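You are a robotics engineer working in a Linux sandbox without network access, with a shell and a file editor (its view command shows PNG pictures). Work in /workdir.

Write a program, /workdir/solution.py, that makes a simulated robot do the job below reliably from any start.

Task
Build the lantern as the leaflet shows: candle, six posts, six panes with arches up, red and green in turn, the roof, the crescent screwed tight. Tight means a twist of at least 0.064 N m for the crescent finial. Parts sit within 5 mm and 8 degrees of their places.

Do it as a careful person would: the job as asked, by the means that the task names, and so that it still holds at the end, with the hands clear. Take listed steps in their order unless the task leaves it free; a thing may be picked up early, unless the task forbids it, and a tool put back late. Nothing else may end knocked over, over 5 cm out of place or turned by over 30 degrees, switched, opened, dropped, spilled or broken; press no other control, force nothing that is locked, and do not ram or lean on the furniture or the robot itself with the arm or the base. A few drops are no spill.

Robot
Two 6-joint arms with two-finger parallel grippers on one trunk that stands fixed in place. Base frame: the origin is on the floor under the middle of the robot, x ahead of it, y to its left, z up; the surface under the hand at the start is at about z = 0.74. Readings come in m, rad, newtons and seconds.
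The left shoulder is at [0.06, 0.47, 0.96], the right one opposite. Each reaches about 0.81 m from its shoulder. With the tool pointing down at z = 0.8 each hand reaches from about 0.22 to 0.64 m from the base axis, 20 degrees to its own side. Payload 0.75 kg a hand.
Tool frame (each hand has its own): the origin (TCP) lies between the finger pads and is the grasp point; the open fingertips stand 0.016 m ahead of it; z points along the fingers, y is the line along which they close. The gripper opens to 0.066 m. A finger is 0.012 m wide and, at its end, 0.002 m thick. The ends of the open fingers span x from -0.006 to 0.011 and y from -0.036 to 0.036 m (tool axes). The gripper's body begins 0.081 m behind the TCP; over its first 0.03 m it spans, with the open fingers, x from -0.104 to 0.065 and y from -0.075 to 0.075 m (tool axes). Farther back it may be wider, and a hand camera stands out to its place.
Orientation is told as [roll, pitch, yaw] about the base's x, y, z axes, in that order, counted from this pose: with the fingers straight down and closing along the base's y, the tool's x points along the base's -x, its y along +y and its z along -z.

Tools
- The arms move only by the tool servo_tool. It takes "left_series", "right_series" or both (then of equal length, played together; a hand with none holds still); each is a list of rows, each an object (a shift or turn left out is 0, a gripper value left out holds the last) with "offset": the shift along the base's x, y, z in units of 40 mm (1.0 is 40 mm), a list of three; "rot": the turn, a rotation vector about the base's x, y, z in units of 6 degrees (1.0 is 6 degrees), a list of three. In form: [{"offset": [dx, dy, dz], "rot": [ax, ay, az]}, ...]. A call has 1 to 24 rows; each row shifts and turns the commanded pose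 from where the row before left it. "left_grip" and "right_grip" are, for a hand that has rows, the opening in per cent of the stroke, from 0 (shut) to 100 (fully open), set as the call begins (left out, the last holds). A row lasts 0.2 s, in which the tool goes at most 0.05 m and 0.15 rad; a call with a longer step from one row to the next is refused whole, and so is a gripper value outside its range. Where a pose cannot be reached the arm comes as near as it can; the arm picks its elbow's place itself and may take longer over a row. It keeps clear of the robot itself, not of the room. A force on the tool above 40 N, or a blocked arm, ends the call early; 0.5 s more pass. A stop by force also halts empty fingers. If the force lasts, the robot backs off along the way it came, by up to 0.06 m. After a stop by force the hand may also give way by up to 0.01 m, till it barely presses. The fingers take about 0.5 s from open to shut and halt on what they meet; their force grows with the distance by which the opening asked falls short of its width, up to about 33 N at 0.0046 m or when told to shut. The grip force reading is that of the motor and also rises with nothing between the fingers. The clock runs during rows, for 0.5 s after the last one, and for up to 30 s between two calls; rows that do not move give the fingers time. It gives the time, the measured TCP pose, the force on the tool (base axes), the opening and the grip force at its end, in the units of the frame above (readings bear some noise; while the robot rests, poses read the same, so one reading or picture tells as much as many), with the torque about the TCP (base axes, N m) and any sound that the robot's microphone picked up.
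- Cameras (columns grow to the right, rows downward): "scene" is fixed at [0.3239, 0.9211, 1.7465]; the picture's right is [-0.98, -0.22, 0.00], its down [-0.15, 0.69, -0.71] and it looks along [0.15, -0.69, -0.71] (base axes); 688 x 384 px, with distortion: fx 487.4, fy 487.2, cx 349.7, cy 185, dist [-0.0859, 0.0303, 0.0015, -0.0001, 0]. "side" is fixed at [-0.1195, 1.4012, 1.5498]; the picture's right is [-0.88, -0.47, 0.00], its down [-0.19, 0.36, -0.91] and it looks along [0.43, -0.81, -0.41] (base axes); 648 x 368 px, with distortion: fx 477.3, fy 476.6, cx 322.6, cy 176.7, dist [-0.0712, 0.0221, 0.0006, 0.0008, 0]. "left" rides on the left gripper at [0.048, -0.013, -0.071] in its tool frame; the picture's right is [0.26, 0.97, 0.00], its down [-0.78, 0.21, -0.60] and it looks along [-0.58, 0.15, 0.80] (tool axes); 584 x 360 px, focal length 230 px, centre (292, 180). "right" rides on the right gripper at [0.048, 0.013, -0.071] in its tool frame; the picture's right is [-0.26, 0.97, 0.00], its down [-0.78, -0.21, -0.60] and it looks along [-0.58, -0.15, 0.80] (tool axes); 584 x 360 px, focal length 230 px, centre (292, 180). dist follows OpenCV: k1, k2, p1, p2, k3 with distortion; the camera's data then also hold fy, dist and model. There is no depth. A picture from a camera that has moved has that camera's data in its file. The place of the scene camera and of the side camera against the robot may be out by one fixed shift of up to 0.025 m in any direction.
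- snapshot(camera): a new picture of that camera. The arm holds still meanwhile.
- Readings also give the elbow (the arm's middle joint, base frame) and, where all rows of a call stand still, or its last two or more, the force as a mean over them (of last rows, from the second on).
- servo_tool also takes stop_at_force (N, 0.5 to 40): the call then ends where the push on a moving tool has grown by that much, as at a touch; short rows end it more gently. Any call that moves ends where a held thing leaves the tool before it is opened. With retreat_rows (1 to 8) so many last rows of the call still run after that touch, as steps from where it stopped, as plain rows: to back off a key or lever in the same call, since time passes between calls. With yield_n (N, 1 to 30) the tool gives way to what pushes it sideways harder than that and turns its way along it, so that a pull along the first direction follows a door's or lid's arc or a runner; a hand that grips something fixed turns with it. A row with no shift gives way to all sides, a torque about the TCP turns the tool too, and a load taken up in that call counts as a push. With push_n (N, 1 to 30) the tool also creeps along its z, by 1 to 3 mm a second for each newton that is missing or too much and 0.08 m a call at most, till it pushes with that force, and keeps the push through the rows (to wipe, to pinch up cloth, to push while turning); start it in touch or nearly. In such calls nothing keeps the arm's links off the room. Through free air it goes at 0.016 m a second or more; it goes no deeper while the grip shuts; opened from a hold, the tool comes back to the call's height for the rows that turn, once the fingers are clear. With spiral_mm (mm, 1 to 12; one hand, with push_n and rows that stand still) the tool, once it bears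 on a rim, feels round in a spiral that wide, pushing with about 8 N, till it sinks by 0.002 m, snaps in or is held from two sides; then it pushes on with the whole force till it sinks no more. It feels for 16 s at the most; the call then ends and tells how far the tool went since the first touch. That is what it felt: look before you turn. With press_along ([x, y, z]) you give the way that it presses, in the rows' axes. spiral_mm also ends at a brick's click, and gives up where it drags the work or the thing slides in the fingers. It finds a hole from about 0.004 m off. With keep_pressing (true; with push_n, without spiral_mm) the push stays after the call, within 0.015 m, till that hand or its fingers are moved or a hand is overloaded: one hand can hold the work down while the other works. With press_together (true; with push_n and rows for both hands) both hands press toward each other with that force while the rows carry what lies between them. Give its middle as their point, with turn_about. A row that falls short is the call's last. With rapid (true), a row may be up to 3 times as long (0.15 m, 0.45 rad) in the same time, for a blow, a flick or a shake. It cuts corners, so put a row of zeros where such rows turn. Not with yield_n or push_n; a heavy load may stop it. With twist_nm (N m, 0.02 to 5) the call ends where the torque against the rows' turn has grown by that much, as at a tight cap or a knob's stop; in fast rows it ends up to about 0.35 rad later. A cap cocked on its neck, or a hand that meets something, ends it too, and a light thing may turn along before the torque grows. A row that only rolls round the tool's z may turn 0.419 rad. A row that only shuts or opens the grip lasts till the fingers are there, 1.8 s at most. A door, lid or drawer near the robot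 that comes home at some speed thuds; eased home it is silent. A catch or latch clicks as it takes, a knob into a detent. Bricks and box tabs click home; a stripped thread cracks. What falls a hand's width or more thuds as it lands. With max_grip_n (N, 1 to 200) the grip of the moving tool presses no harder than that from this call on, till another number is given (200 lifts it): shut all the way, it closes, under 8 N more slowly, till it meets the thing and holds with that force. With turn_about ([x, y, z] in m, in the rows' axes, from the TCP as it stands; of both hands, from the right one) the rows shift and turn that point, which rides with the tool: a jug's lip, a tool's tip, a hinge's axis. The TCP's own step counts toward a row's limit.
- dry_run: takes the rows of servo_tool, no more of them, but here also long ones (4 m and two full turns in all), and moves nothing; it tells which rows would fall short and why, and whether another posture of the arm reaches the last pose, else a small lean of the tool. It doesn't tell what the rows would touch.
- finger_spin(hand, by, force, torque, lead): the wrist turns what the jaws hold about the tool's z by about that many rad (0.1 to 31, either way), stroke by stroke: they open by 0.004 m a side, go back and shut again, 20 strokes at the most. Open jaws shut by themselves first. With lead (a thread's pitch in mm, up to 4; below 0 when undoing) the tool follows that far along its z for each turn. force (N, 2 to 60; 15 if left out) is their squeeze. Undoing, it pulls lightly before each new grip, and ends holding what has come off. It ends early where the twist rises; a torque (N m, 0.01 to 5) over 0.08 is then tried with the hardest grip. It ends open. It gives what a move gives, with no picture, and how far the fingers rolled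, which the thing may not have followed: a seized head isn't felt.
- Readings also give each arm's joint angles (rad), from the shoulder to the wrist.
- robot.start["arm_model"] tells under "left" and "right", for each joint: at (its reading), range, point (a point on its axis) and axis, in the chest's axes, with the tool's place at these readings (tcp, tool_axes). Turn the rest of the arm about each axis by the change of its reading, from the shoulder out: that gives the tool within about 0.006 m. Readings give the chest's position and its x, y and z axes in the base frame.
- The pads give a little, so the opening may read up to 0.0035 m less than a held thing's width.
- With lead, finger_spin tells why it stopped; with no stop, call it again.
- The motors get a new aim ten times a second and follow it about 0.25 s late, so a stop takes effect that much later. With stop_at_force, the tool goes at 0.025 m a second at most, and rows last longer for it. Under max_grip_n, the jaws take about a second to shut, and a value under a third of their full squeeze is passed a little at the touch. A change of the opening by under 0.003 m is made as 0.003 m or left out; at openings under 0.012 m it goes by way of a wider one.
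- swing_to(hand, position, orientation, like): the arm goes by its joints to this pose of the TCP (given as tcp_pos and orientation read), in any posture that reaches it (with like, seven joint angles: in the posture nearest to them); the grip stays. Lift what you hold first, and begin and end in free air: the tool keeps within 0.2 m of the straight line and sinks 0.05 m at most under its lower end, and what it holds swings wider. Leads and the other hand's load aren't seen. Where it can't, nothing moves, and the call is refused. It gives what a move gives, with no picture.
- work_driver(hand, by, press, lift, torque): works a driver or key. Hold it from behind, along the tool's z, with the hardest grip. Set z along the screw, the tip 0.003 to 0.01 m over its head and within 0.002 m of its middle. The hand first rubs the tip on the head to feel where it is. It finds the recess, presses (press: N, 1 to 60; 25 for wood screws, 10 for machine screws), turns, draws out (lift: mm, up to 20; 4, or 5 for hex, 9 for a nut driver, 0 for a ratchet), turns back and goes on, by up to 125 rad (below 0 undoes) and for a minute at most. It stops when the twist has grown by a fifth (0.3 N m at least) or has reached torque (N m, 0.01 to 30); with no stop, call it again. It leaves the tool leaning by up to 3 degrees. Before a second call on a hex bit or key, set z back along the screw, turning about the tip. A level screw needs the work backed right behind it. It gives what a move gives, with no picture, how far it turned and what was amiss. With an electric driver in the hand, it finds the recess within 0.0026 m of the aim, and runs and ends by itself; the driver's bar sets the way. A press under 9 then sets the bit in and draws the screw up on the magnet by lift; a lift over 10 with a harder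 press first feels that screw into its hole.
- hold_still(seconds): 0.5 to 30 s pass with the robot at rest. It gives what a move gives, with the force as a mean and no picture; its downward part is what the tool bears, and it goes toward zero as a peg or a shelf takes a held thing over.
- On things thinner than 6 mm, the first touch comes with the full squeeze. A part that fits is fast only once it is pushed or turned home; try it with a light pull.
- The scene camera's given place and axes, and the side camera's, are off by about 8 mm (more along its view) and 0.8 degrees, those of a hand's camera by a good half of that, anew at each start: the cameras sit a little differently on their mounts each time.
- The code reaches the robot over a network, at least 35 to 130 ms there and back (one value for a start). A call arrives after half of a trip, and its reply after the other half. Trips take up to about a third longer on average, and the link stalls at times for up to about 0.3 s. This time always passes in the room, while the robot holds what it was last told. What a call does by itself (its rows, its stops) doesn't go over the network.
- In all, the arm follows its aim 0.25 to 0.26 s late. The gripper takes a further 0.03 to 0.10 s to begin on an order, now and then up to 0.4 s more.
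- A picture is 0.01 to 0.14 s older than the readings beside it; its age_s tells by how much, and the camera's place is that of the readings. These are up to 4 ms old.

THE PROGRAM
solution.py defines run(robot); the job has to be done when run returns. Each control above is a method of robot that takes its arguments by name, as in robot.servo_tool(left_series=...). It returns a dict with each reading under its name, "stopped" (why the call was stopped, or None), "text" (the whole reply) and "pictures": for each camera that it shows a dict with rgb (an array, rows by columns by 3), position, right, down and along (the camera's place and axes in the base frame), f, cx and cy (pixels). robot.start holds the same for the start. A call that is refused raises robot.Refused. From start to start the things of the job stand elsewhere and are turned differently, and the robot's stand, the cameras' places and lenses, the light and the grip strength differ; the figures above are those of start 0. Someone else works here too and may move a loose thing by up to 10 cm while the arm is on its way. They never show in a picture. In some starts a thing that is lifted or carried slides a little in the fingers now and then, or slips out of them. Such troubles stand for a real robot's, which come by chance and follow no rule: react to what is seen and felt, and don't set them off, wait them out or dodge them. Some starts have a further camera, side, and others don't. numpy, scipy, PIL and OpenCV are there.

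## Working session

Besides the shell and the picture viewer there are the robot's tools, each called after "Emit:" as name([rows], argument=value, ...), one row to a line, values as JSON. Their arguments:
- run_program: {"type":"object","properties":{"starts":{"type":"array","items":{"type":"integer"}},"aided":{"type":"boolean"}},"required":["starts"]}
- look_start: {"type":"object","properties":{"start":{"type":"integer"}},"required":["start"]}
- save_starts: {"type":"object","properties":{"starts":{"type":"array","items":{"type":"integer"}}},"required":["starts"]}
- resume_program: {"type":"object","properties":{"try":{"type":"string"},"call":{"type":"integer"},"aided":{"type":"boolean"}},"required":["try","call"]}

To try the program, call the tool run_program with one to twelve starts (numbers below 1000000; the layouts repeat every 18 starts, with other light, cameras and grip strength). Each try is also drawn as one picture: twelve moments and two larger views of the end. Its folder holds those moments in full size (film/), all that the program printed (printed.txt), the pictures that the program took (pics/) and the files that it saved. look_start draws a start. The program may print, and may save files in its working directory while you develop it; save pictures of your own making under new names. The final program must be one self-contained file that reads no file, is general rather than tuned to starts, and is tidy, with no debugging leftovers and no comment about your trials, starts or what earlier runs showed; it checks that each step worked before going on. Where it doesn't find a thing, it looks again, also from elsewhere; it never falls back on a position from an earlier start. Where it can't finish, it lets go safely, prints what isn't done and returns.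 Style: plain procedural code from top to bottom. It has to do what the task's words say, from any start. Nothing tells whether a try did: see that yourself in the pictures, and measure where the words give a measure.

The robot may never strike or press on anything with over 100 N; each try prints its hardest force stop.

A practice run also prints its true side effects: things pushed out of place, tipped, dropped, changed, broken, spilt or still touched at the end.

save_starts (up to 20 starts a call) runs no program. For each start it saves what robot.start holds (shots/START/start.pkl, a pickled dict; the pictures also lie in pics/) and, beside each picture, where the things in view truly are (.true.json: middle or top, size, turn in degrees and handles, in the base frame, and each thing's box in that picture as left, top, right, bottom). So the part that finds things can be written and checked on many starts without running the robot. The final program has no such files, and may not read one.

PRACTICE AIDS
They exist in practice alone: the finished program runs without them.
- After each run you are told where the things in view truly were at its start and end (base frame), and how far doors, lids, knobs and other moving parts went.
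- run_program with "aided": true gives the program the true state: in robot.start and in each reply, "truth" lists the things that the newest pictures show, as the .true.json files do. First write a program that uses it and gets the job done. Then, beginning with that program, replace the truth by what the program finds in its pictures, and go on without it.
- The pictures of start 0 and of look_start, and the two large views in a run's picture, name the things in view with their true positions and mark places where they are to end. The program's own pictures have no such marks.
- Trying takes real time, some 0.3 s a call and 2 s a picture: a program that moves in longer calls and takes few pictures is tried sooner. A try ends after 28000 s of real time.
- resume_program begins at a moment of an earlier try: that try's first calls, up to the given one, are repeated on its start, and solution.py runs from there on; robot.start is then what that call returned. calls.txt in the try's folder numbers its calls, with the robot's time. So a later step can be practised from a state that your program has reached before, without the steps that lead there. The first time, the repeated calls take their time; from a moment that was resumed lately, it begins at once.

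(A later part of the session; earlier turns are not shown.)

```bash
cd /workdir; cat src/30_belief* src/40_vision*
```

```text
# ---------------------------------------------------------------- the belief
# Frames form a tree: mat and hands at the root, cameras on the hands, parts on the mat, in a
# hand or on the base. Each has six uncertain numbers; each arm has six joint offsets more.

FRAMES = {}
ARMS = {}
BELIEF = SimpleNamespace()
WOBBLE = np.array([0.0004] * 3 + [0.0025] * 3)  # what joint offsets leave unexplained of a hand's pose


def spread(along, around):
    return np.r_[np.broadcast_to(along, 3), np.broadcast_to(around, 3)]


def new_slot(sigmas):
    size = len(BELIEF.cov)
    BELIEF.cov = np.pad(BELIEF.cov, (0, 6))
    BELIEF.cov[size:, size:] = np.diag(np.square(sigmas))
    return slice(size, size + 6)


def add_frame(name, parent, local, sigmas, kind=None):
    FRAMES[name] = SimpleNamespace(parent=parent, local=local, slot=new_slot(sigmas), kind=kind, home=(parent, local), sighting=(0, 0))


def reset_belief():
    FRAMES.clear()
    BELIEF.cov = np.zeros((0, 0))
    BELIEF.random = np.random.default_rng(0)
    BELIEF.mat_outline, BELIEF.moves = None, 0
    add_frame("mat", None, shift(0.45, 0, 0.752), spread((0, 0, 0.004), (0.002, 0.002, 0)))
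    for hand in HANDS:
        ARMS[hand] = SimpleNamespace(offsets=np.zeros(6), slot=new_slot(np.full(6, 0.035)), joints=None, palm="palm")
        add_frame(hand + " stand", None, np.eye(4), spread(0.001, 0))
        add_frame(hand, hand + " stand", np.eye(4), WOBBLE)
        add_frame(hand + " camera", hand, camera_mount(hand), spread((0.004, 0.004, 0.008), 0.008))


def locate(name):
    """A frame's pose in the base frame, and how that pose moves with the belief's numbers."""
    if name is None:
        return np.eye(4), np.zeros((6, len(BELIEF.cov)))
    frame = FRAMES[name]
    world, slopes = locate(frame.parent)
    if name in ARMS:
        tool, points, axes = arm_chain(name, ARMS[name].joints + ARMS[name].offsets)
        slopes[:, ARMS[name].slot] = np.c_[np.cross(points, axes), axes].T
        world = world @ tool
    world = world @ frame.local
    slopes[:, frame.slot] = adjoint(world)
    return world, slopes


def where(name):
    return locate(name)[0]


def relate(name, origin):
    """A frame's pose in another frame, and how it moves, in its own axes, with the belief's numbers."""
    (world, slopes), (origin_world, origin_slopes) = locate(name), locate(origin)
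    return inverse(origin_world) @ world, adjoint(inverse(world)) @ (slopes - origin_slopes)


def doubt(name, origin):
    """The covariance of a frame's pose against another frame."""
    slopes = relate(name, origin)[1]
    return slopes @ BELIEF.cov @ slopes.T


def learn(name, origin, weight, pull):
    """Kalman update with a measured step of a frame against another: its weight matrix and weight times step."""
    slopes = relate(name, origin)[1]
    shared = BELIEF.cov @ slopes.T
    gain = shared @ np.linalg.inv(np.eye(6) + weight @ slopes @ shared)
    change = gain @ pull
    cov = BELIEF.cov - gain @ weight @ shared.T
    BELIEF.cov = (cov + cov.T) / 2 + np.diag(np.square(0.04 * change))  # a large step is not quite linear
    for frame in FRAMES.values():
        frame.local = frame.local @ from_step(change[frame.slot])
    for arm in ARMS.values():
        arm.offsets = arm.offsets + change[arm.slot]


def assume(name, origin, local, sigmas):
    """Takes it as known, to within sigmas, that a frame has this pose in another."""
    weight = np.diag(1 / np.square(sigmas))
    learn(name, origin, weight, weight @ to_step(inverse(relate(name, origin)[0]) @ local))


def loosen(name, sigmas, pivot=np.eye(4)):
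    """Allows for a thing having moved by about so much along and round the axes of a pose in its frame."""
    slot, root = FRAMES[name].slot, adjoint(pivot) * sigmas
    BELIEF.cov[slot, slot] += root @ root.T


def slack(name, size):
    """The covariance of a thing having moved by about this size, in the ways that its support allows."""
    frame, shape = FRAMES[name], shape_of(name)
    if frame.parent in HANDS:
        pivot, sigmas = inverse(frame.local), (1, 0.03, 1, 0.3, 15, 0.3)
    elif frame.parent == "mat":
        pivot = inverse(frame.local) @ pose(apply(frame.local, shape.centre))
        sigmas = (1, 1, 0.05, 0.5, 0.5, 0.6 / shape.radius)
    else:
        pivot, sigmas = np.eye(4), (0.3, 0.3, 0.5, 8, 8, 4)
    root = adjoint(pivot) * sigmas * size
    return root @ root.T


def slacken(name, size):
    slot = FRAMES[name].slot
    BELIEF.cov[slot, slot] += slack(name, size)


def put(name, parent, local, sigmas):
    """Forgets what was known of a frame and gives it a new pose."""
    frame = FRAMES[name]
    frame.parent, frame.local = parent, local
    BELIEF.cov[frame.slot] = BELIEF.cov[:, frame.slot] = 0
    loosen(name, sigmas)


def attach(name, parent):
    """From now on the frame rides with another parent."""
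    frame = FRAMES[name]
    frame.local, slopes = relate(name, parent)
    frame.parent = parent
    BELIEF.cov[frame.slot] = slopes @ BELIEF.cov
    BELIEF.cov[:, frame.slot] = BELIEF.cov @ slopes.T


def note_joints(hand, joints):
    """Takes a new reading of an arm; the farther it has moved, the less holds of its last wobble."""
    arm, frame = ARMS[hand], FRAMES[hand]
    if arm.joints is not None:
        kept = np.exp(-np.abs(joints - arm.joints) @ (2.5, 2.5, 1.5, 1, 1, 0.5))
        frame.local = from_step(kept * to_step(frame.local))
        BELIEF.cov[frame.slot] *= kept
        BELIEF.cov[:, frame.slot] *= kept
        loosen(hand, WOBBLE * np.sqrt(1 - kept ** 2))
    arm.joints = joints


def things():
    """The names of the things whose place is known."""
    return [name for name, frame in FRAMES.items() if frame.kind and any(rides_on(name, root) for root in ("mat", *HANDS))]


def rides_on(name, ancestor):
    parent = FRAMES[name].parent
    return parent is not None and (parent == ancestor or rides_on(parent, ancestor))


def held_by(hand):
    return next((name for name in things() if FRAMES[name].parent == hand), None)


def shape_of(name):
    return fingers_shape(round(ARMS[name].opening, 4)) if name in ARMS else SHAPES[FRAMES[name].kind]


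def arm_parts(hand, joints, opening):
    """An arm's shapes with their poses, fingers first, for these readings."""
    tool, points, axes = arm_chain(hand, joints + ARMS[hand].offsets)
    tool = FRAMES[hand + " stand"].local @ tool @ FRAMES[hand].local
    parts = [(fingers_shape(round(opening, 4)), tool), (SHAPES[ARMS[hand].palm], tool)]
    for start, end in ((points[2], points[4]), (points[1], points[2])):
        along = unit(end - start)
        parts.append((SHAPES["limb"], pose(start, np.c_[np.cross(axes[1], along), axes[1], along])))
    return parts


# ---------------------------------------------------------------- fitting shapes to pictures

PICTURE_NOISE = np.array([0.00015] * 3 + [0.0008] * 3)  # of a camera's pose, anew in each picture
GOOD_FIT = 0.5
NUDGE = 0.004  # how far a thing may have moved unnoticed and still be fitted


def new_shot(hand, picture):
    shot = SimpleNamespace(hand=hand, camera=hand + " camera", joints=ARMS[hand].joints, time=BELIEF.moves, rgb=picture["rgb"],
                           focal=picture["f"], centre=np.array([picture["cx"], picture["cy"]]) - 0.5,
                           size=np.array(picture["rgb"].shape[1::-1]))
    shot.image = cv2.GaussianBlur(np.sqrt(shot.rgb.astype(np.float32) / 255), (0, 0), 0.5)
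    return shot


def project(shot, points):
    return shot.focal * points[..., :2] / np.maximum(points[..., 2:], 1e-3) + shot.centre


def in_picture(shot, points, border=4):
    pixels = project(shot, points)
    return (points[..., 2] > 0.02) & ((pixels > border) & (pixels < shot.size - 1 - border)).all(-1)


def hidden(shape, points, eye, margin):
    """Which points lie behind the shape's solids, grown by the margin; all in the shape's frame."""
    result = np.zeros(len(points), bool)
    rays = unit(points - eye)
    near = length(np.cross(shape.centre - eye, rays)) < shape.radius + 2 * abs(margin)
    if near.any():
        planes = shape.planes.transpose(1, 0, 2)
        at_point = planes[..., :3] @ points[near].T.astype(np.float32) + (planes[..., 3:] - np.float32(margin))
        closing = (planes[..., :3] @ eye + planes[..., 3] - margin).astype(np.float32)[..., None] - at_point
        crossing = -at_point / np.where(closing == 0, np.float32(1e-9), closing)
        enter, leave = np.where(closing < 0, crossing, 0).max(0), np.where(closing >= 0, crossing, 1).min(0)
        result[near] = (np.maximum(enter, 0) < np.minimum(leave, 1)).any(0)
    return result


def edges_from(shape, eye):
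    """A shape's edge points together with the outlines of its round walls as seen from the eye."""
    centres, radii, slopes = shape.rounds[:, :3], shape.rounds[:, 3], shape.rounds[:, 4]
    toward = eye - centres
    cosine = (radii + slopes * toward[:, 2]) / np.maximum(length(toward[:, :2]), 1e-6)
    rows = [shape.edges]
    for side in (-1, 1):
        angle = heading(toward.T) + side * np.arccos(np.clip(cosine, -1, 1))
        outward = np.c_[np.cos(angle), np.sin(angle), 0 * angle]
        outline = np.c_[centres + radii[:, None] * outward, unit(Z + slopes[:, None] * outward), np.zeros((len(angle), 6))]
        rows.append(outline[np.abs(cosine) < 0.95])
    return np.vstack(rows)


def scenery(hand, name):
    """What may hide a thing from a hand's camera, but for that hand: each shape with its pose and a margin."""
    other = OTHER[hand]
    return ([(shape, frame, 0.001) for shape, frame in arm_parts(other, ARMS[other].joints, ARMS[other].opening)]
            + [(shape_of(thing), where(thing), 0.0006) for thing in things() if thing != name])


def obstacles(shot, name):
    """All that may hide a thing in a shot, in the camera's frame."""
    camera = inverse(where(shot.camera))
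    fingers = [] if name == shot.hand else [(shape_of(shot.hand), where(shot.hand), 0.0006)]
    return [(shape, camera @ frame, margin) for shape, frame, margin in fingers + scenery(shot.hand, name)]


def unhidden(points, blockers):
    """Which points, given in the camera's frame, no blocker hides."""
    free = np.ones(len(points), bool)
    for shape, frame, margin in blockers:
        back = inverse(frame)
        free[free] = ~hidden(shape, apply(back, points[free]), back[:3, 3], margin)
    return free


def visible_edges(shot, shape, seen, blockers):
    """The edge points in view with the shape at a pose in the camera's frame, and how each should look."""
    back = inverse(seen)
    eye = back[:3, 3]
    rows = edges_from(shape, eye)
    rays = unit(rows[:, :3] - eye)
    grazing = rows[:, 9:].any(1) & (np.abs((np.cross(rows[:, 3:6], rows[:, 6:9]) * rays).sum(1)) < 0.3)
    rows = rows[in_picture(shot, apply(seen, rows[:, :3])) & (length(np.cross(rows[:, 3:6], rays)) > 0.25) & ~grazing]
    rows = rows[~hidden(shape, rows[:, :3], eye, -0.00025)]
    rows = rows[unhidden(apply(seen, rows[:, :3]), blockers)]
    points, near = rows[:, :3], apply(seen, rows[:, :3])
    pixels = project(shot, near)
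    normals = unit(project(shot, apply(seen, points + 1e-4 * rows[:, 3:6])) - pixels)[:, ::-1] * (-1, 1)
    aside = np.c_[normals, 0 * normals[:, 0]] * near[:, 2:] * 1.2 / shot.focal
    ahead, behind = (hidden(shape, apply(back, 3 * (near + side * aside)), eye, 0) for side in (1, -1))
    inward = ahead.astype(int) - behind
    marked = rows[:, 9:].any(1)
    leftward = np.sign(((project(shot, apply(seen, points + 1e-4 * rows[:, 6:9])) - pixels) * normals).sum(1))
    contrast = np.where(marked[:, None], leftward[:, None] * rows[:, 9:], np.outer(inward, CONTRAST[shape.colour]))
    push = np.c_[normals, -(normals * near[:, :2]).sum(1) / near[:, 2]] * shot.focal / near[:, 2:] @ seen[:3, :3]
    return SimpleNamespace(points=points, pixels=pixels, normals=normals, inward=inward, marked=marked, contrast=contrast,
                           slopes=np.c_[push, np.cross(points, push)])


def sample(image, pixels):
    flat = pixels.reshape(len(pixels), -1, 2).astype(np.float32)
    values = cv2.remap(image, flat[..., 0], flat[..., 1], cv2.INTER_CUBIC, borderMode=cv2.BORDER_REPLICATE)
    return values.reshape(pixels.shape[:-1] + image.shape[2:])


def edge_peaks(shot, edges, reach):
    """For each edge point, the best colour steps within reach pixels across it: their offsets and worth."""
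    offsets = np.arange(-reach - 1, reach + 1.01, 0.5)
    across, along = edges.normals[:, None, None], edges.normals[:, None, None, ::-1] * (-1, 1)
    colours = sample(shot.image, edges.pixels[:, None, None] + offsets[:, None, None] * across
                     + np.array([[-1], [0], [1]]) * along).mean(2)
    steps = colours[:, 2:] - colours[:, :-2]
    agreement = (steps[:, 1:-1] @ edges.contrast[:, :, None])[..., 0]
    worth = np.where(edges.contrast.any(1)[:, None], np.clip(0.25 + 25 * agreement, 0.1, 1.5), 0.5)
    worth = np.where(edges.marked[:, None], np.where(agreement > 0, 1.0, 0.02), worth)
    before, here, after = (length(steps)[:, part] for part in (slice(-2), slice(1, -1), slice(2, None)))
    worth = np.where((here >= before) & (here > after) & (here > 0.02), worth * np.minimum(here / 0.15, 1), 0)
    places = offsets[2:-2] + 0.25 * np.clip((before - after) / np.minimum(before - 2 * here + after, -1e-9), -1, 1)
    best = np.argsort(-worth, axis=1)[:, :8]
    return np.take_along_axis(places, best, 1), np.take_along_axis(worth, best, 1)


def search_step(slopes, places, worth, cov, reach):
    """An annealed random search for the step, of this covariance, that lays the edge points on peaks."""
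    root = np.linalg.cholesky(cov + 1e-14 * np.eye(6))
    _, strengths, directions = np.linalg.svd(slopes @ root / np.sqrt(len(slopes)), full_matrices=False)
    effect = (slopes @ root @ directions.T).astype(np.float32)
    grid = np.arange(-reach, reach + 0.01, 0.25, dtype=np.float32)
    rows = np.arange(len(slopes)) * len(grid)
    tries, width = np.zeros((1, len(strengths))), 1.0
    for blur in (4, 3, 2.2, 1.6, 1.2, 0.9, 0.7):
        if blur > reach / 2:
            continue
        near = np.exp(-0.5 * np.square((grid - places[:, :, None].astype(np.float32)) / blur))
        reward = np.log1p(6 * (worth[:, :, None].astype(np.float32) * near).max(1))
        reward[:, [0, -1]] = 0
        for _ in range(2):
            jumps = BELIEF.random.normal(size=(400, len(strengths))) * width * BELIEF.random.uniform(0.2, 1, (400, 1))
            tries = np.vstack([tries, tries[BELIEF.random.integers(len(tries), size=400)] + jumps])
            cells = np.clip(((tries.astype(np.float32) @ effect.T + reach) * 4 + 0.5).astype(np.int32), 0, len(grid) - 1)
            scores = reward.ravel()[rows + cells].sum(1) - 1.5 * np.square(tries).sum(1)
            tries = tries[np.argsort(-scores)[:30]]
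            width = np.minimum(0.7, 0.8 * blur / np.maximum(strengths, 1e-9))
    return root @ directions.T @ tries[0]


def fit_shape(shot, shape, expected, cov, blockers):
    """Fits a shape near its expected pose in the camera's frame; None if too little of it is in view."""
    prior = np.linalg.inv(cov + 1e-12 * np.eye(6))
    seen, reach = expected, None
    while reach != 3:
        edges = visible_edges(shot, shape, seen, blockers)
        slopes = edges.slopes
        if len(slopes) < 12:
            return None
        scatter = np.sqrt(np.mean(((slopes @ cov) * slopes).sum(1)))
        reach = int(np.clip(2 + 3 * scatter, 5, 24)) if reach is None else 6 if reach > 9 else 3
        places, worth = edge_peaks(shot, edges, reach)
        so_far, step = to_step(inverse(expected) @ seen), np.zeros(6)
        if reach > 3:
            window = np.linalg.inv(prior + slopes.T @ slopes / len(slopes) / (reach / 2) ** 2)
            step = search_step(slopes, places, worth, window, reach)
        for blur in (1, 1, 0.8, 0.7, 0.7, 0.7):
            likely = worth * np.exp(-0.5 * np.square((places - (slopes @ step)[:, None]) / blur))
            gaps = places[np.arange(len(places)), likely.argmax(1)]
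            trust = likely.max(1) / (likely.max(1) + 0.1)
            weight = slopes.T @ (trust[:, None] * slopes)
            step = np.linalg.solve(weight + prior, slopes.T @ (trust * gaps) - prior @ so_far)
        seen = seen @ from_step(step)
    return SimpleNamespace(seen=seen, edges=edges, trust=trust, gaps=gaps - slopes @ step, quality=trust.mean(), weight=weight,
                           pull=slopes.T @ (trust * (gaps + slopes @ so_far)), step=so_far + step,
                           surprise=np.sqrt((so_far + step) @ prior @ (so_far + step)))


def fit_floor(name):
    """The covariance that no fit gets below: a shape is only so true, and a held thing gives in the pads."""
    frame = FRAMES[name]
    give = adjoint(inverse(frame.local)) * (0, 0.0002, 0, 0.006, 0, 0.006) * (frame.parent in HANDS)
    return np.diag(np.square(spread(0.0001, 0.001))) + give @ give.T


def fit_thing(shot, name, moved=0.0):
    """Fits a thing where the belief expects it, allowing for it having moved by about so much."""
    cov = doubt(name, shot.camera) + fit_floor(name) + (slack(name, moved) if moved else 0)
    return fit_shape(shot, shape_of(name), relate(name, shot.camera)[0], cov, obstacles(shot, name))


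def accept(shot, name, fit):
    floor = np.linalg.inv(np.eye(6) + fit.weight @ fit_floor(name))
    learn(name, shot.camera, floor @ fit.weight, floor @ fit.pull)


def merit(fit):
    """A fit's quality, less something for resting on few points or lying far from what was expected."""
    return 0.0 if fit is None else fit.quality - 2 / len(fit.trust) - 0.02 * max(0, fit.surprise - 3) ** 2


def see(shot, name):
    """Corrects the belief by a shot, if the thing shows in it at or near its expected place.

    A poorer view than one taken at the same time cannot claim that the thing has moved.
    """
    fit, nudged = fit_thing(shot, name), fit_thing(shot, name, NUDGE)
    time, points = FRAMES[name].sighting
    if nudged and (shot.time, len(nudged.trust)) > (time, 0.8 * points) and merit(nudged) - 0.04 - 4 / len(nudged.trust) > merit(fit):
        fit = nudged
    log_fit(shot, name, fit, fit is nudged)
    if merit(fit) < GOOD_FIT:
        return False
    if fit is nudged:
        slacken(name, NUDGE)
    accept(shot, name, fit)
    FRAMES[name].sighting = max((time, points), (shot.time, len(fit.trust)))
    return True
```

```bash
cd /workdir; cat src/50_motion* src/55_paths* src/60_views*
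```

```text
# ---------------------------------------------------------------- moving the arms

LINK = SimpleNamespace()
FULL_OPENING = 0.066
ROW_SHIFT, ROW_TURN = 0.04, np.radians(6)  # the units of a row
FINGERS_DOWN = np.diag([-1.0, 1, -1])  # the tool's axes at orientation zero
PLAY = np.array([0.002, 0.003, 0.006, 0.0025, 0.003, 0.003])  # how far a joint's command leads it, for friction
SHOULDER_PLAY, SHOULDER_SAG = 0.035, -0.056  # more of that, and the lead for the arm's weight, for each metre of reach
LEAST_STEP = np.array([0.0005, 0.001, 0.001, 0.002, 0.001, 0.002])  # a joint is not asked for less


class Trouble(Exception):
    """A step did not go as planned."""


class NoPath(Trouble):
    """An arm cannot get to a pose without touching something."""


def take_readings(reply):
    LINK.reply = reply
    BELIEF.moves += 1
    for hand, arm in ARMS.items():
        axes = Rotation.from_euler("xyz", reply[hand + "_orientation"]).as_matrix() @ FINGERS_DOWN
        note_joints(hand, arm_joints(hand, pose(reply[hand + "_tcp_pos"], axes)))
        arm.opening = reply[hand + "_gripper_width"]


def connect(robot):
    LINK.robot, LINK.lenses = robot, {}
    reset_belief()
    take_readings(robot.start)
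    for hand, arm in ARMS.items():
        arm.sag, arm.aim = np.zeros(6), arm.joints
        LINK.lenses[hand] = new_shot(hand, robot.start["pictures"][hand])


def joints_for(hand, tool):
    """The readings at which the tool truly has this pose."""
    frame = FRAMES[hand]
    return arm_joints(hand, inverse(FRAMES[frame.parent].local) @ tool @ inverse(frame.local)) - ARMS[hand].offsets


def tool_at(hand, joints):
    frame = FRAMES[hand]
    return FRAMES[frame.parent].local @ arm_chain(hand, joints + ARMS[hand].offsets)[0] @ frame.local


def balance(hand, joints):
    """The command that bears an arm's weight in a posture, and the play that friction leaves round it."""
    reach = np.eye(6)[1] * length((arm_chain(hand, joints)[1][4] - SHOULDER[hand])[:2])
    return joints + ARMS[hand].sag + SHOULDER_SAG * reach, PLAY + SHOULDER_PLAY * reach


def rows_to(hand, aim):
    """The rows that take an arm's command to new joint angles."""
    arm = ARMS[hand]
    before, after, arm.aim = arm_chain(hand, arm.aim)[0], arm_chain(hand, aim)[0], aim
    offset, rotation = after[:3, 3] - before[:3, 3], turn_vector(after[:3, :3] @ before[:3, :3].T)
    count = 1 + int(max(length(offset) / 0.049, length(rotation) / 0.148))
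    return count * [{"offset": (offset / count / ROW_SHIFT).tolist(), "rot": (rotation / count / ROW_TURN).tolist()}]


def swing(hand, joints):
    """Goes to a posture by the joints, which also makes the arm's command exactly known."""
    arm, tool = ARMS[hand], arm_chain(hand, joints)[0]
    like = np.insert(joints * (-SIDE[hand], 1, 1, -SIDE[hand], 1, -SIDE[hand]), 2, 0)
    orientation = Rotation.from_matrix(tool[:3, :3] @ FINGERS_DOWN).as_euler("xyz")
    take_readings(LINK.robot.swing_to(hand=hand, position=tool[:3, 3].tolist(), orientation=orientation.tolist(), like=like.tolist()))
    arm.aim = joints


def servo(hand, rows, opening=None, **options):
    """Plays rows; a stop on the way is trouble, and leaves the arm's command to be set anew."""
    arm = ARMS[hand]
    if opening is not None:
        options[hand + "_grip"] = 100 * min(opening / FULL_OPENING, 1)
    for first in range(0, len(rows), 24):
        take_readings(LINK.robot.servo_tool(**{hand + "_series": rows[first:first + 24]}, **options))
        if reason := LINK.reply["stopped"]:
            arm.aim = arm.sent = arm.joints
            with suppress(LINK.robot.Refused):
                swing(hand, balance(hand, arm.joints)[0])
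            raise Trouble(reason)


def follow(hand, path, learning=0.4, **options):
    """Goes through joint readings, one to a row, with each joint's command leading it by its friction.

    A share of how far the joints end behind the path is added to the commands of later moves.
    """
    arm = ARMS[hand]
    reached, way, rows = arm.joints, np.zeros(6), []
    for joints in path:
        moves = np.abs(joints - reached) > LEAST_STEP
        way, reached = np.where(moves, np.sign(joints - reached), way), np.where(moves, joints, reached)
        middle, play = balance(hand, reached)
        rows += rows_to(hand, middle + np.where(way == 0, np.clip(arm.aim - middle, -play, play), way * play))
    arm.sent = reached
    servo(hand, rows + [{}], **options)
    if learning and np.abs(reached - arm.joints).max() > 0.12:
        raise Trouble(f"the {hand} arm did not get where it was sent")
    arm.sag = arm.sag + learning * np.abs(way) * (reached - arm.joints)


def straight_path(hand, start, goal, speed):
    """Joint readings, a row apart, on the straight line between two tool poses."""
    step = to_step(inverse(start) @ goal)
    count = 1 + int(max(length(step[:3]) / (0.2 * speed), length(step[3:]) / min(0.13, 1.5 * speed)))
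    return [joints_for(hand, start @ from_step(step * part)) for part in np.arange(1, count + 1) / count]


def joint_path(hand, start, goal, speed, row_turn=0.135):
    """Joint readings, a row apart, with all joints turning evenly."""
    parts = np.linspace(0, 1, 9)
    tools = [arm_chain(hand, start + part * (goal - start))[0] for part in parts]
    steps = np.array([to_step(inverse(before) @ after) for before, after in zip(tools, tools[1:])])
    rows = np.r_[0, np.cumsum(np.maximum(length(steps[:, :3]) / (0.2 * speed), length(steps[:, 3:]) / row_turn))]
    count = 1 + int(rows[-1])
    return [start + part * (goal - start) for part in np.interp(np.arange(1, count + 1) / count * rows[-1], rows, parts)]


def move_straight(hand, goal, speed=0.06, **options):
    path = straight_path(hand, where(hand), goal, speed)
    if path[-1][2] < 0.4 or np.abs(np.diff([ARMS[hand].joints] + path, axis=0)).max() > 0.6:
        raise Trouble(f"the {hand} arm cannot go straight there")
    follow(hand, path, **options)


def settle(hand, goal, tip, tolerance, speed=0.04):
    """Goes straight to a pose in free air, and again while a point that rides with the tool misses its place there."""
    for _ in range(3):
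        move_straight(hand, goal, speed, learning=0.8)
        if length(apply(goal, tip) - apply(where(hand), tip)) < tolerance:
            break


def push_to(hand, goal, speed=0.03, learning=0):
    """Takes the command straight on to a pose, from where it was last sent, whatever the tool may touch."""
    follow(hand, straight_path(hand, tool_at(hand, ARMS[hand].sent), goal, speed), learning)


def relax(hand):
    """Takes the command to where it holds the arm as it stands, pressing on nothing."""
    arm = ARMS[hand]
    arm.sent = arm.joints
    servo(hand, rows_to(hand, balance(hand, arm.joints)[0]) + [{}])


def sideways(hand, tip, step):
    """The turns of waist and wrist that move a point which rides with the tool by a level step."""
    arm = ARMS[hand]
    _, points, axes = arm_chain(hand, arm.joints + arm.offsets)
    effects = np.cross(axes, apply(where(hand), tip) - points)[[0, 4], :2]
    waist, wrist = np.linalg.lstsq(effects.T, step[:2], rcond=0.1)[0]
    return np.array([waist, 0, 0, 0, wrist, 0])


def line_up(hand, goal, tip, tolerance, tries=4):
    """Nudges waist and wrist till a point that rides with the tool is plumb with its place at the goal."""
    for _ in range(tries):
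        miss = (apply(goal, tip) - apply(where(hand), tip))[:2]
        if length(miss) < tolerance:
            break
        follow(hand, [ARMS[hand].joints + sideways(hand, tip, miss)])


def set_grip(hand, opening, **options):
    servo(hand, [{}], opening, **options)


def take_shot(hand):
    loosen(hand, PICTURE_NOISE)
    return new_shot(hand, LINK.robot.snapshot(camera=hand)["pictures"][hand])


def look(hand, *names):
    """Takes a picture and corrects the belief of these things; returns those that it showed."""
    shot = take_shot(hand)
    return [name for name in names if see(shot, name)]


# ---------------------------------------------------------------- room to move

LOWEST_JOINTS = np.array([-2.9, -1.7, 0.5, -2.4, 0.3, -2.9])
HIGHEST_JOINTS = np.array([2.9, 1.15, 2.7, 2.4, 2.1, 2.9])
LONGEST_REACH = 0.592  # from the shoulder to the wrist
ROOMY = 0.03  # a gap larger than this counts as this
PARKED = {hand: np.array([-0.25 * SIDE[hand], -0.45, 1.75, 0, 1.5, 0]) for hand in HANDS}


def strain(joints):
    """How awkward a posture is: a stretched elbow and a straight wrist make the arm's moves scatter."""
    if (joints < LOWEST_JOINTS).any() or (joints > HIGHEST_JOINTS).any():
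        return np.inf
    return (8 * max(0, 1.2 - joints[2]) ** 2 + 4 * max(0, 0.7 - joints[4]) ** 2
            + 0.15 * joints[3] ** 2 + 0.02 * joints[5] ** 2)


def depth_gap(shape, frame, points):
    """About how near some points come to a shape's solids; below zero inside them."""
    local = apply(inverse(frame), points)
    local = local[length(local - shape.centre) < shape.radius + ROOMY]
    if not len(local):
        return ROOMY
    planes = shape.planes.transpose(1, 0, 2)
    return float((planes[..., :3] @ local.T.astype(np.float32) + planes[..., 3:]).max(0).min())


def pack(parts, floor=-np.inf):
    """A room: shapes with their poses, above a floor."""
    return SimpleNamespace(parts=parts, cloud=np.vstack([apply(frame, shape.cloud) for shape, frame in parts]),
                           centres=np.array([apply(frame, shape.centre) for shape, frame in parts]),
                           radii=np.array([shape.radius for shape, _ in parts]), floor=floor)


def surroundings(hand, ignore=()):
    """All that a hand and its load could run into: the things where they were last seen, the mat and the other arm."""
    other = OTHER[hand]
    parts = [(shape_of(name), where(name)) for name, frame in FRAMES.items() if frame.kind and name not in ignore and not rides_on(name, hand)]
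    if other not in ignore:
        parts += arm_parts(other, ARMS[other].joints, ARMS[other].opening)
    if BELIEF.mat_outline is not None:
        right, left = sorted(sorted(BELIEF.mat_outline, key=lambda corner: corner[0])[2:], key=lambda corner: corner[1])
        parts.append((SHAPES["leaflet"], where("mat") @ shift(*(left + right) / 2) @ spin(Z, heading(left - right) - np.pi / 2)))
    return pack(parts + [(SHAPES["stand"], np.eye(4))], where("mat")[2, 3])


def load_of(bearer):
    """What a hand holds or what stands in a thing: shapes with their poses in its frame."""
    return [(shape_of(name), relate(name, bearer)[0]) for name, frame in FRAMES.items() if frame.kind and rides_on(name, bearer)]


def gap(parts, room):
    """The least gap between some shapes and the room round them."""
    least = ROOMY
    for shape, frame in parts:
        vertices = apply(frame, shape.vertices)
        least = min(least, vertices[:, 2].min() - room.floor)
        near = np.flatnonzero(length(room.centres - apply(frame, shape.centre)) < room.radii + shape.radius + ROOMY)
        if len(near):
            least = min(least, depth_gap(shape, frame, room.cloud), *(depth_gap(*room.parts[index], vertices) for index in near))
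    return least


def hand_parts(tool, opening):
    return [(fingers_shape(round(opening, 4)), tool), (SHAPES["palm"], tool)]


def arm_gap(hand, joints, opening, room, load=()):
    parts = arm_parts(hand, joints, opening)
    return gap(parts[:3] + [(shape, parts[0][1] @ local) for shape, local in load], room)


def ways_out(hand, joints):
    """Postures by which an arm may get away from one: above it, behind it, toward the shoulder and to the sides."""
    tool = tool_at(hand, joints)
    inward = unit((SHOULDER[hand] - tool[:3, 3]) * (1, 1, 0))
    steps = [Z * height for height in (0.03, 0.06, 0.1, 0.14, 0.19, 0.25)] + [-tool[:3, 2] * back for back in (0.05, 0.1, 0.16)]
    steps += [way * far + Z * height for way in (inward, np.cross(Z, inward), np.cross(inward, Z))
              for far, height in ((0.06, 0.01), (0.12, 0.06), (0.15, 0.2))]
    for step in steps:
        wrist = tool[:3, 3] + step - WRIST_TO_TCP * tool[:3, 2] - SHOULDER[hand]
        excess = max(0, length(wrist[:2]) - np.sqrt(max(0.04, LONGEST_REACH ** 2 - wrist[2] ** 2)))
        yield np.clip(joints_for(hand, pose(step - unit(wrist * (1, 1, 0)) * excess) @ tool), LOWEST_JOINTS, HIGHEST_JOINTS)


def plan_path(hand, goal, opening):
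    """The shortest path by some postures that keeps a margin, or near its ends as much as they do; else None."""
    room, load, start = surroundings(hand), load_of(hand), ARMS[hand].joints
    ends = [(tool_at(hand, joints)[:3, 3], arm_gap(hand, joints, opening, room, load)) for joints in (start, goal)]

    def is_free(joints, margin):
        place = tool_at(hand, joints)[:3, 3]
        return arm_gap(hand, joints, opening, room, load) >= min(margin, *(there - 0.002 + 0.12 * length(place - end) for end, there in ends))

    @lru_cache(maxsize=None)
    def is_clear(first, second, margin):
        probes = joint_path(hand, stops[first], stops[second], 0.06, 0.06)[::-1]
        return all(is_free(probe, margin) for skip in range(5) for probe in probes[skip::5])

    stops = np.array([start, goal, PARKED[hand], *ways_out(hand, start), *ways_out(hand, goal)])
    places = np.array([tool_at(hand, joints)[:3, 3] for joints in stops])
    for margin in (0.028, 0.018, 0.009):
        costs = 0.04 + length(places - places[:, None]) + 0.1 * np.abs(stops - stops[:, None]).max(-1)
        costs[:, [not is_free(joints, margin) for joints in stops]] = 0
        while (before := dijkstra(costs, indices=0, return_predecessors=True)[1])[1] >= 0:
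            legs = [(before[1], 1)]
            while legs[0][0]:
                legs.insert(0, (before[legs[0][0]], legs[0][0]))
            blocked = next((leg for leg in legs if not is_clear(*leg, margin)), None)
            if blocked is None:
                speeds = [0.2 if length(places[first] - places[second]) > 0.12 else 0.12 for first, second in legs]
                return [joints for (first, second), speed in zip(legs, speeds)
                        for joints in joint_path(hand, stops[first], stops[second], speed) + [stops[second]]]
            costs[blocked] = 0
    return None


def travel(hand, joints, opening=None):
    """Takes an arm to a posture; an idle arm that is in the way is parked first."""
    arm, other = ARMS[hand], OTHER[hand]
    if np.abs(joints - arm.joints).max() < 0.01 and opening is None:
        return
    widest = max(arm.opening, opening or 0)
    can_yield = not held_by(other) and joints is not PARKED[hand]
    if can_yield and arm_gap(hand, joints, widest, pack(arm_parts(other, ARMS[other].joints, FULL_OPENING)), load_of(hand)) < 0.025:
        park(other)
    path = plan_path(hand, joints, widest)
    if path is None and can_yield:
        park(other)
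        path = plan_path(hand, joints, widest)
    if path is None:
        raise NoPath(f"no free path for the {hand} arm")
    follow(hand, path, 0.6, opening=opening)


def park(hand):
    travel(hand, PARKED[hand])


# ---------------------------------------------------------------- choosing where to look from


def tool_axes(azimuth, lean, roll=0.0):
    """Fingers leaning from straight down toward an azimuth; unrolled, the camera is on their near side."""
    return turn(Z * azimuth) @ turn(-Y * lean) @ FINGERS_DOWN @ turn(Z * roll)


def viewpoint(hand, point, distance, axes, pixel=(0, -70)):
    """The tool's pose, of these axes, that puts a point at a pixel counted from the picture's centre."""
    mount = FRAMES[hand + " camera"].local
    ray = axes @ mount[:3, :3] @ unit(np.r_[pixel, LINK.lenses[hand].focal])
    return pose(point - distance * ray - axes @ mount[:3, 3], axes)


def view_error(hand, tool, name, around):
    """About how far off a thing would be fitted, were the open hand at this pose."""
    shape, camera = shape_of(name), inverse(tool @ FRAMES[hand + " camera"].local)
    blockers = [(part, camera @ frame, margin) for part, frame, margin in [(fingers_shape(FULL_OPENING), tool, 0.002)] + around]
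    slopes = visible_edges(LINK.lenses[hand], shape, camera @ where(name), blockers).slopes
    if len(slopes) < 25:
        return 0.01
    cov = np.linalg.inv(slopes.T @ slopes * min(1, 100 / len(slopes)) + np.diag(spread(0.002, 0.03) ** -2.0))
    arms = np.concatenate([np.broadcast_to(np.eye(3), (len(shape.vertices), 3, 3)),
                           np.cross(np.eye(3), shape.vertices[:, None]).transpose(0, 2, 1)], 2)
    return np.sqrt(np.einsum("nij,jk,nik", arms, cov, arms) / len(arms))


def best_view(hand, names, avoid=()):
    """The posture from which a free hand sees these things best, unlike those to avoid; None if there is none."""
    random, room, arm = BELIEF.random, surroundings(hand), ARMS[hand]
    point = apply(where(names[0]), shape_of(names[0]).centre)
    around = [scenery(hand, name) for name in names]
    options = []
    for index in range(400):
        axes = tool_axes(heading(point - SHOULDER[hand]) + random.normal(0, 0.7), random.uniform(-0.2, 1.0), random.normal(0, 0.9))
        tool = viewpoint(hand, point, random.uniform(0.13, 0.3), axes, random.uniform((-90, -110), (90, -20)))
        tool = tool if index else where(hand)
        joints = joints_for(hand, tool)
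        if (strain(joints) > 2 or any(np.abs(joints - old).max() < 0.5 for old in avoid)
                or arm_gap(hand, joints, FULL_OPENING, room) < 0.025):
            continue
        errors = [view_error(hand, tool, name, blockers) for name, blockers in zip(names, around)]
        if errors[0] < 0.01:
            effort = 0.06 * np.abs(joints - arm.joints).max() + 0.1 * bool(index)
            options.append((np.log(errors[0] + 0.5 * sum(errors[1:])) + effort, index, joints))
        if len(options) == 40:
            break
    return min(options)[2] if options else None


def inspect(hand, *names, tries=2):
    """Looks at things with a free hand, from elsewhere till the first one shows; returns those that were seen."""
    used, seen = [], set()
    while tries and names[0] not in seen and len(used) < 5:
        used.append(best_view(hand, names, used))
        if used[-1] is None:
            break
        with suppress(NoPath):
            travel(hand, used[-1], FULL_OPENING if ARMS[hand].opening < 0.06 else None)
            seen.update(look(hand, *names[::-1]))
            tries -= 1
    return seen


def nearer_hand(name):
    """The free hand whose shoulder is nearer to a thing."""
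    return min((hand for hand in HANDS if not held_by(hand)), key=lambda hand: length(where(name)[:3, 3] - SHOULDER[hand]))
```

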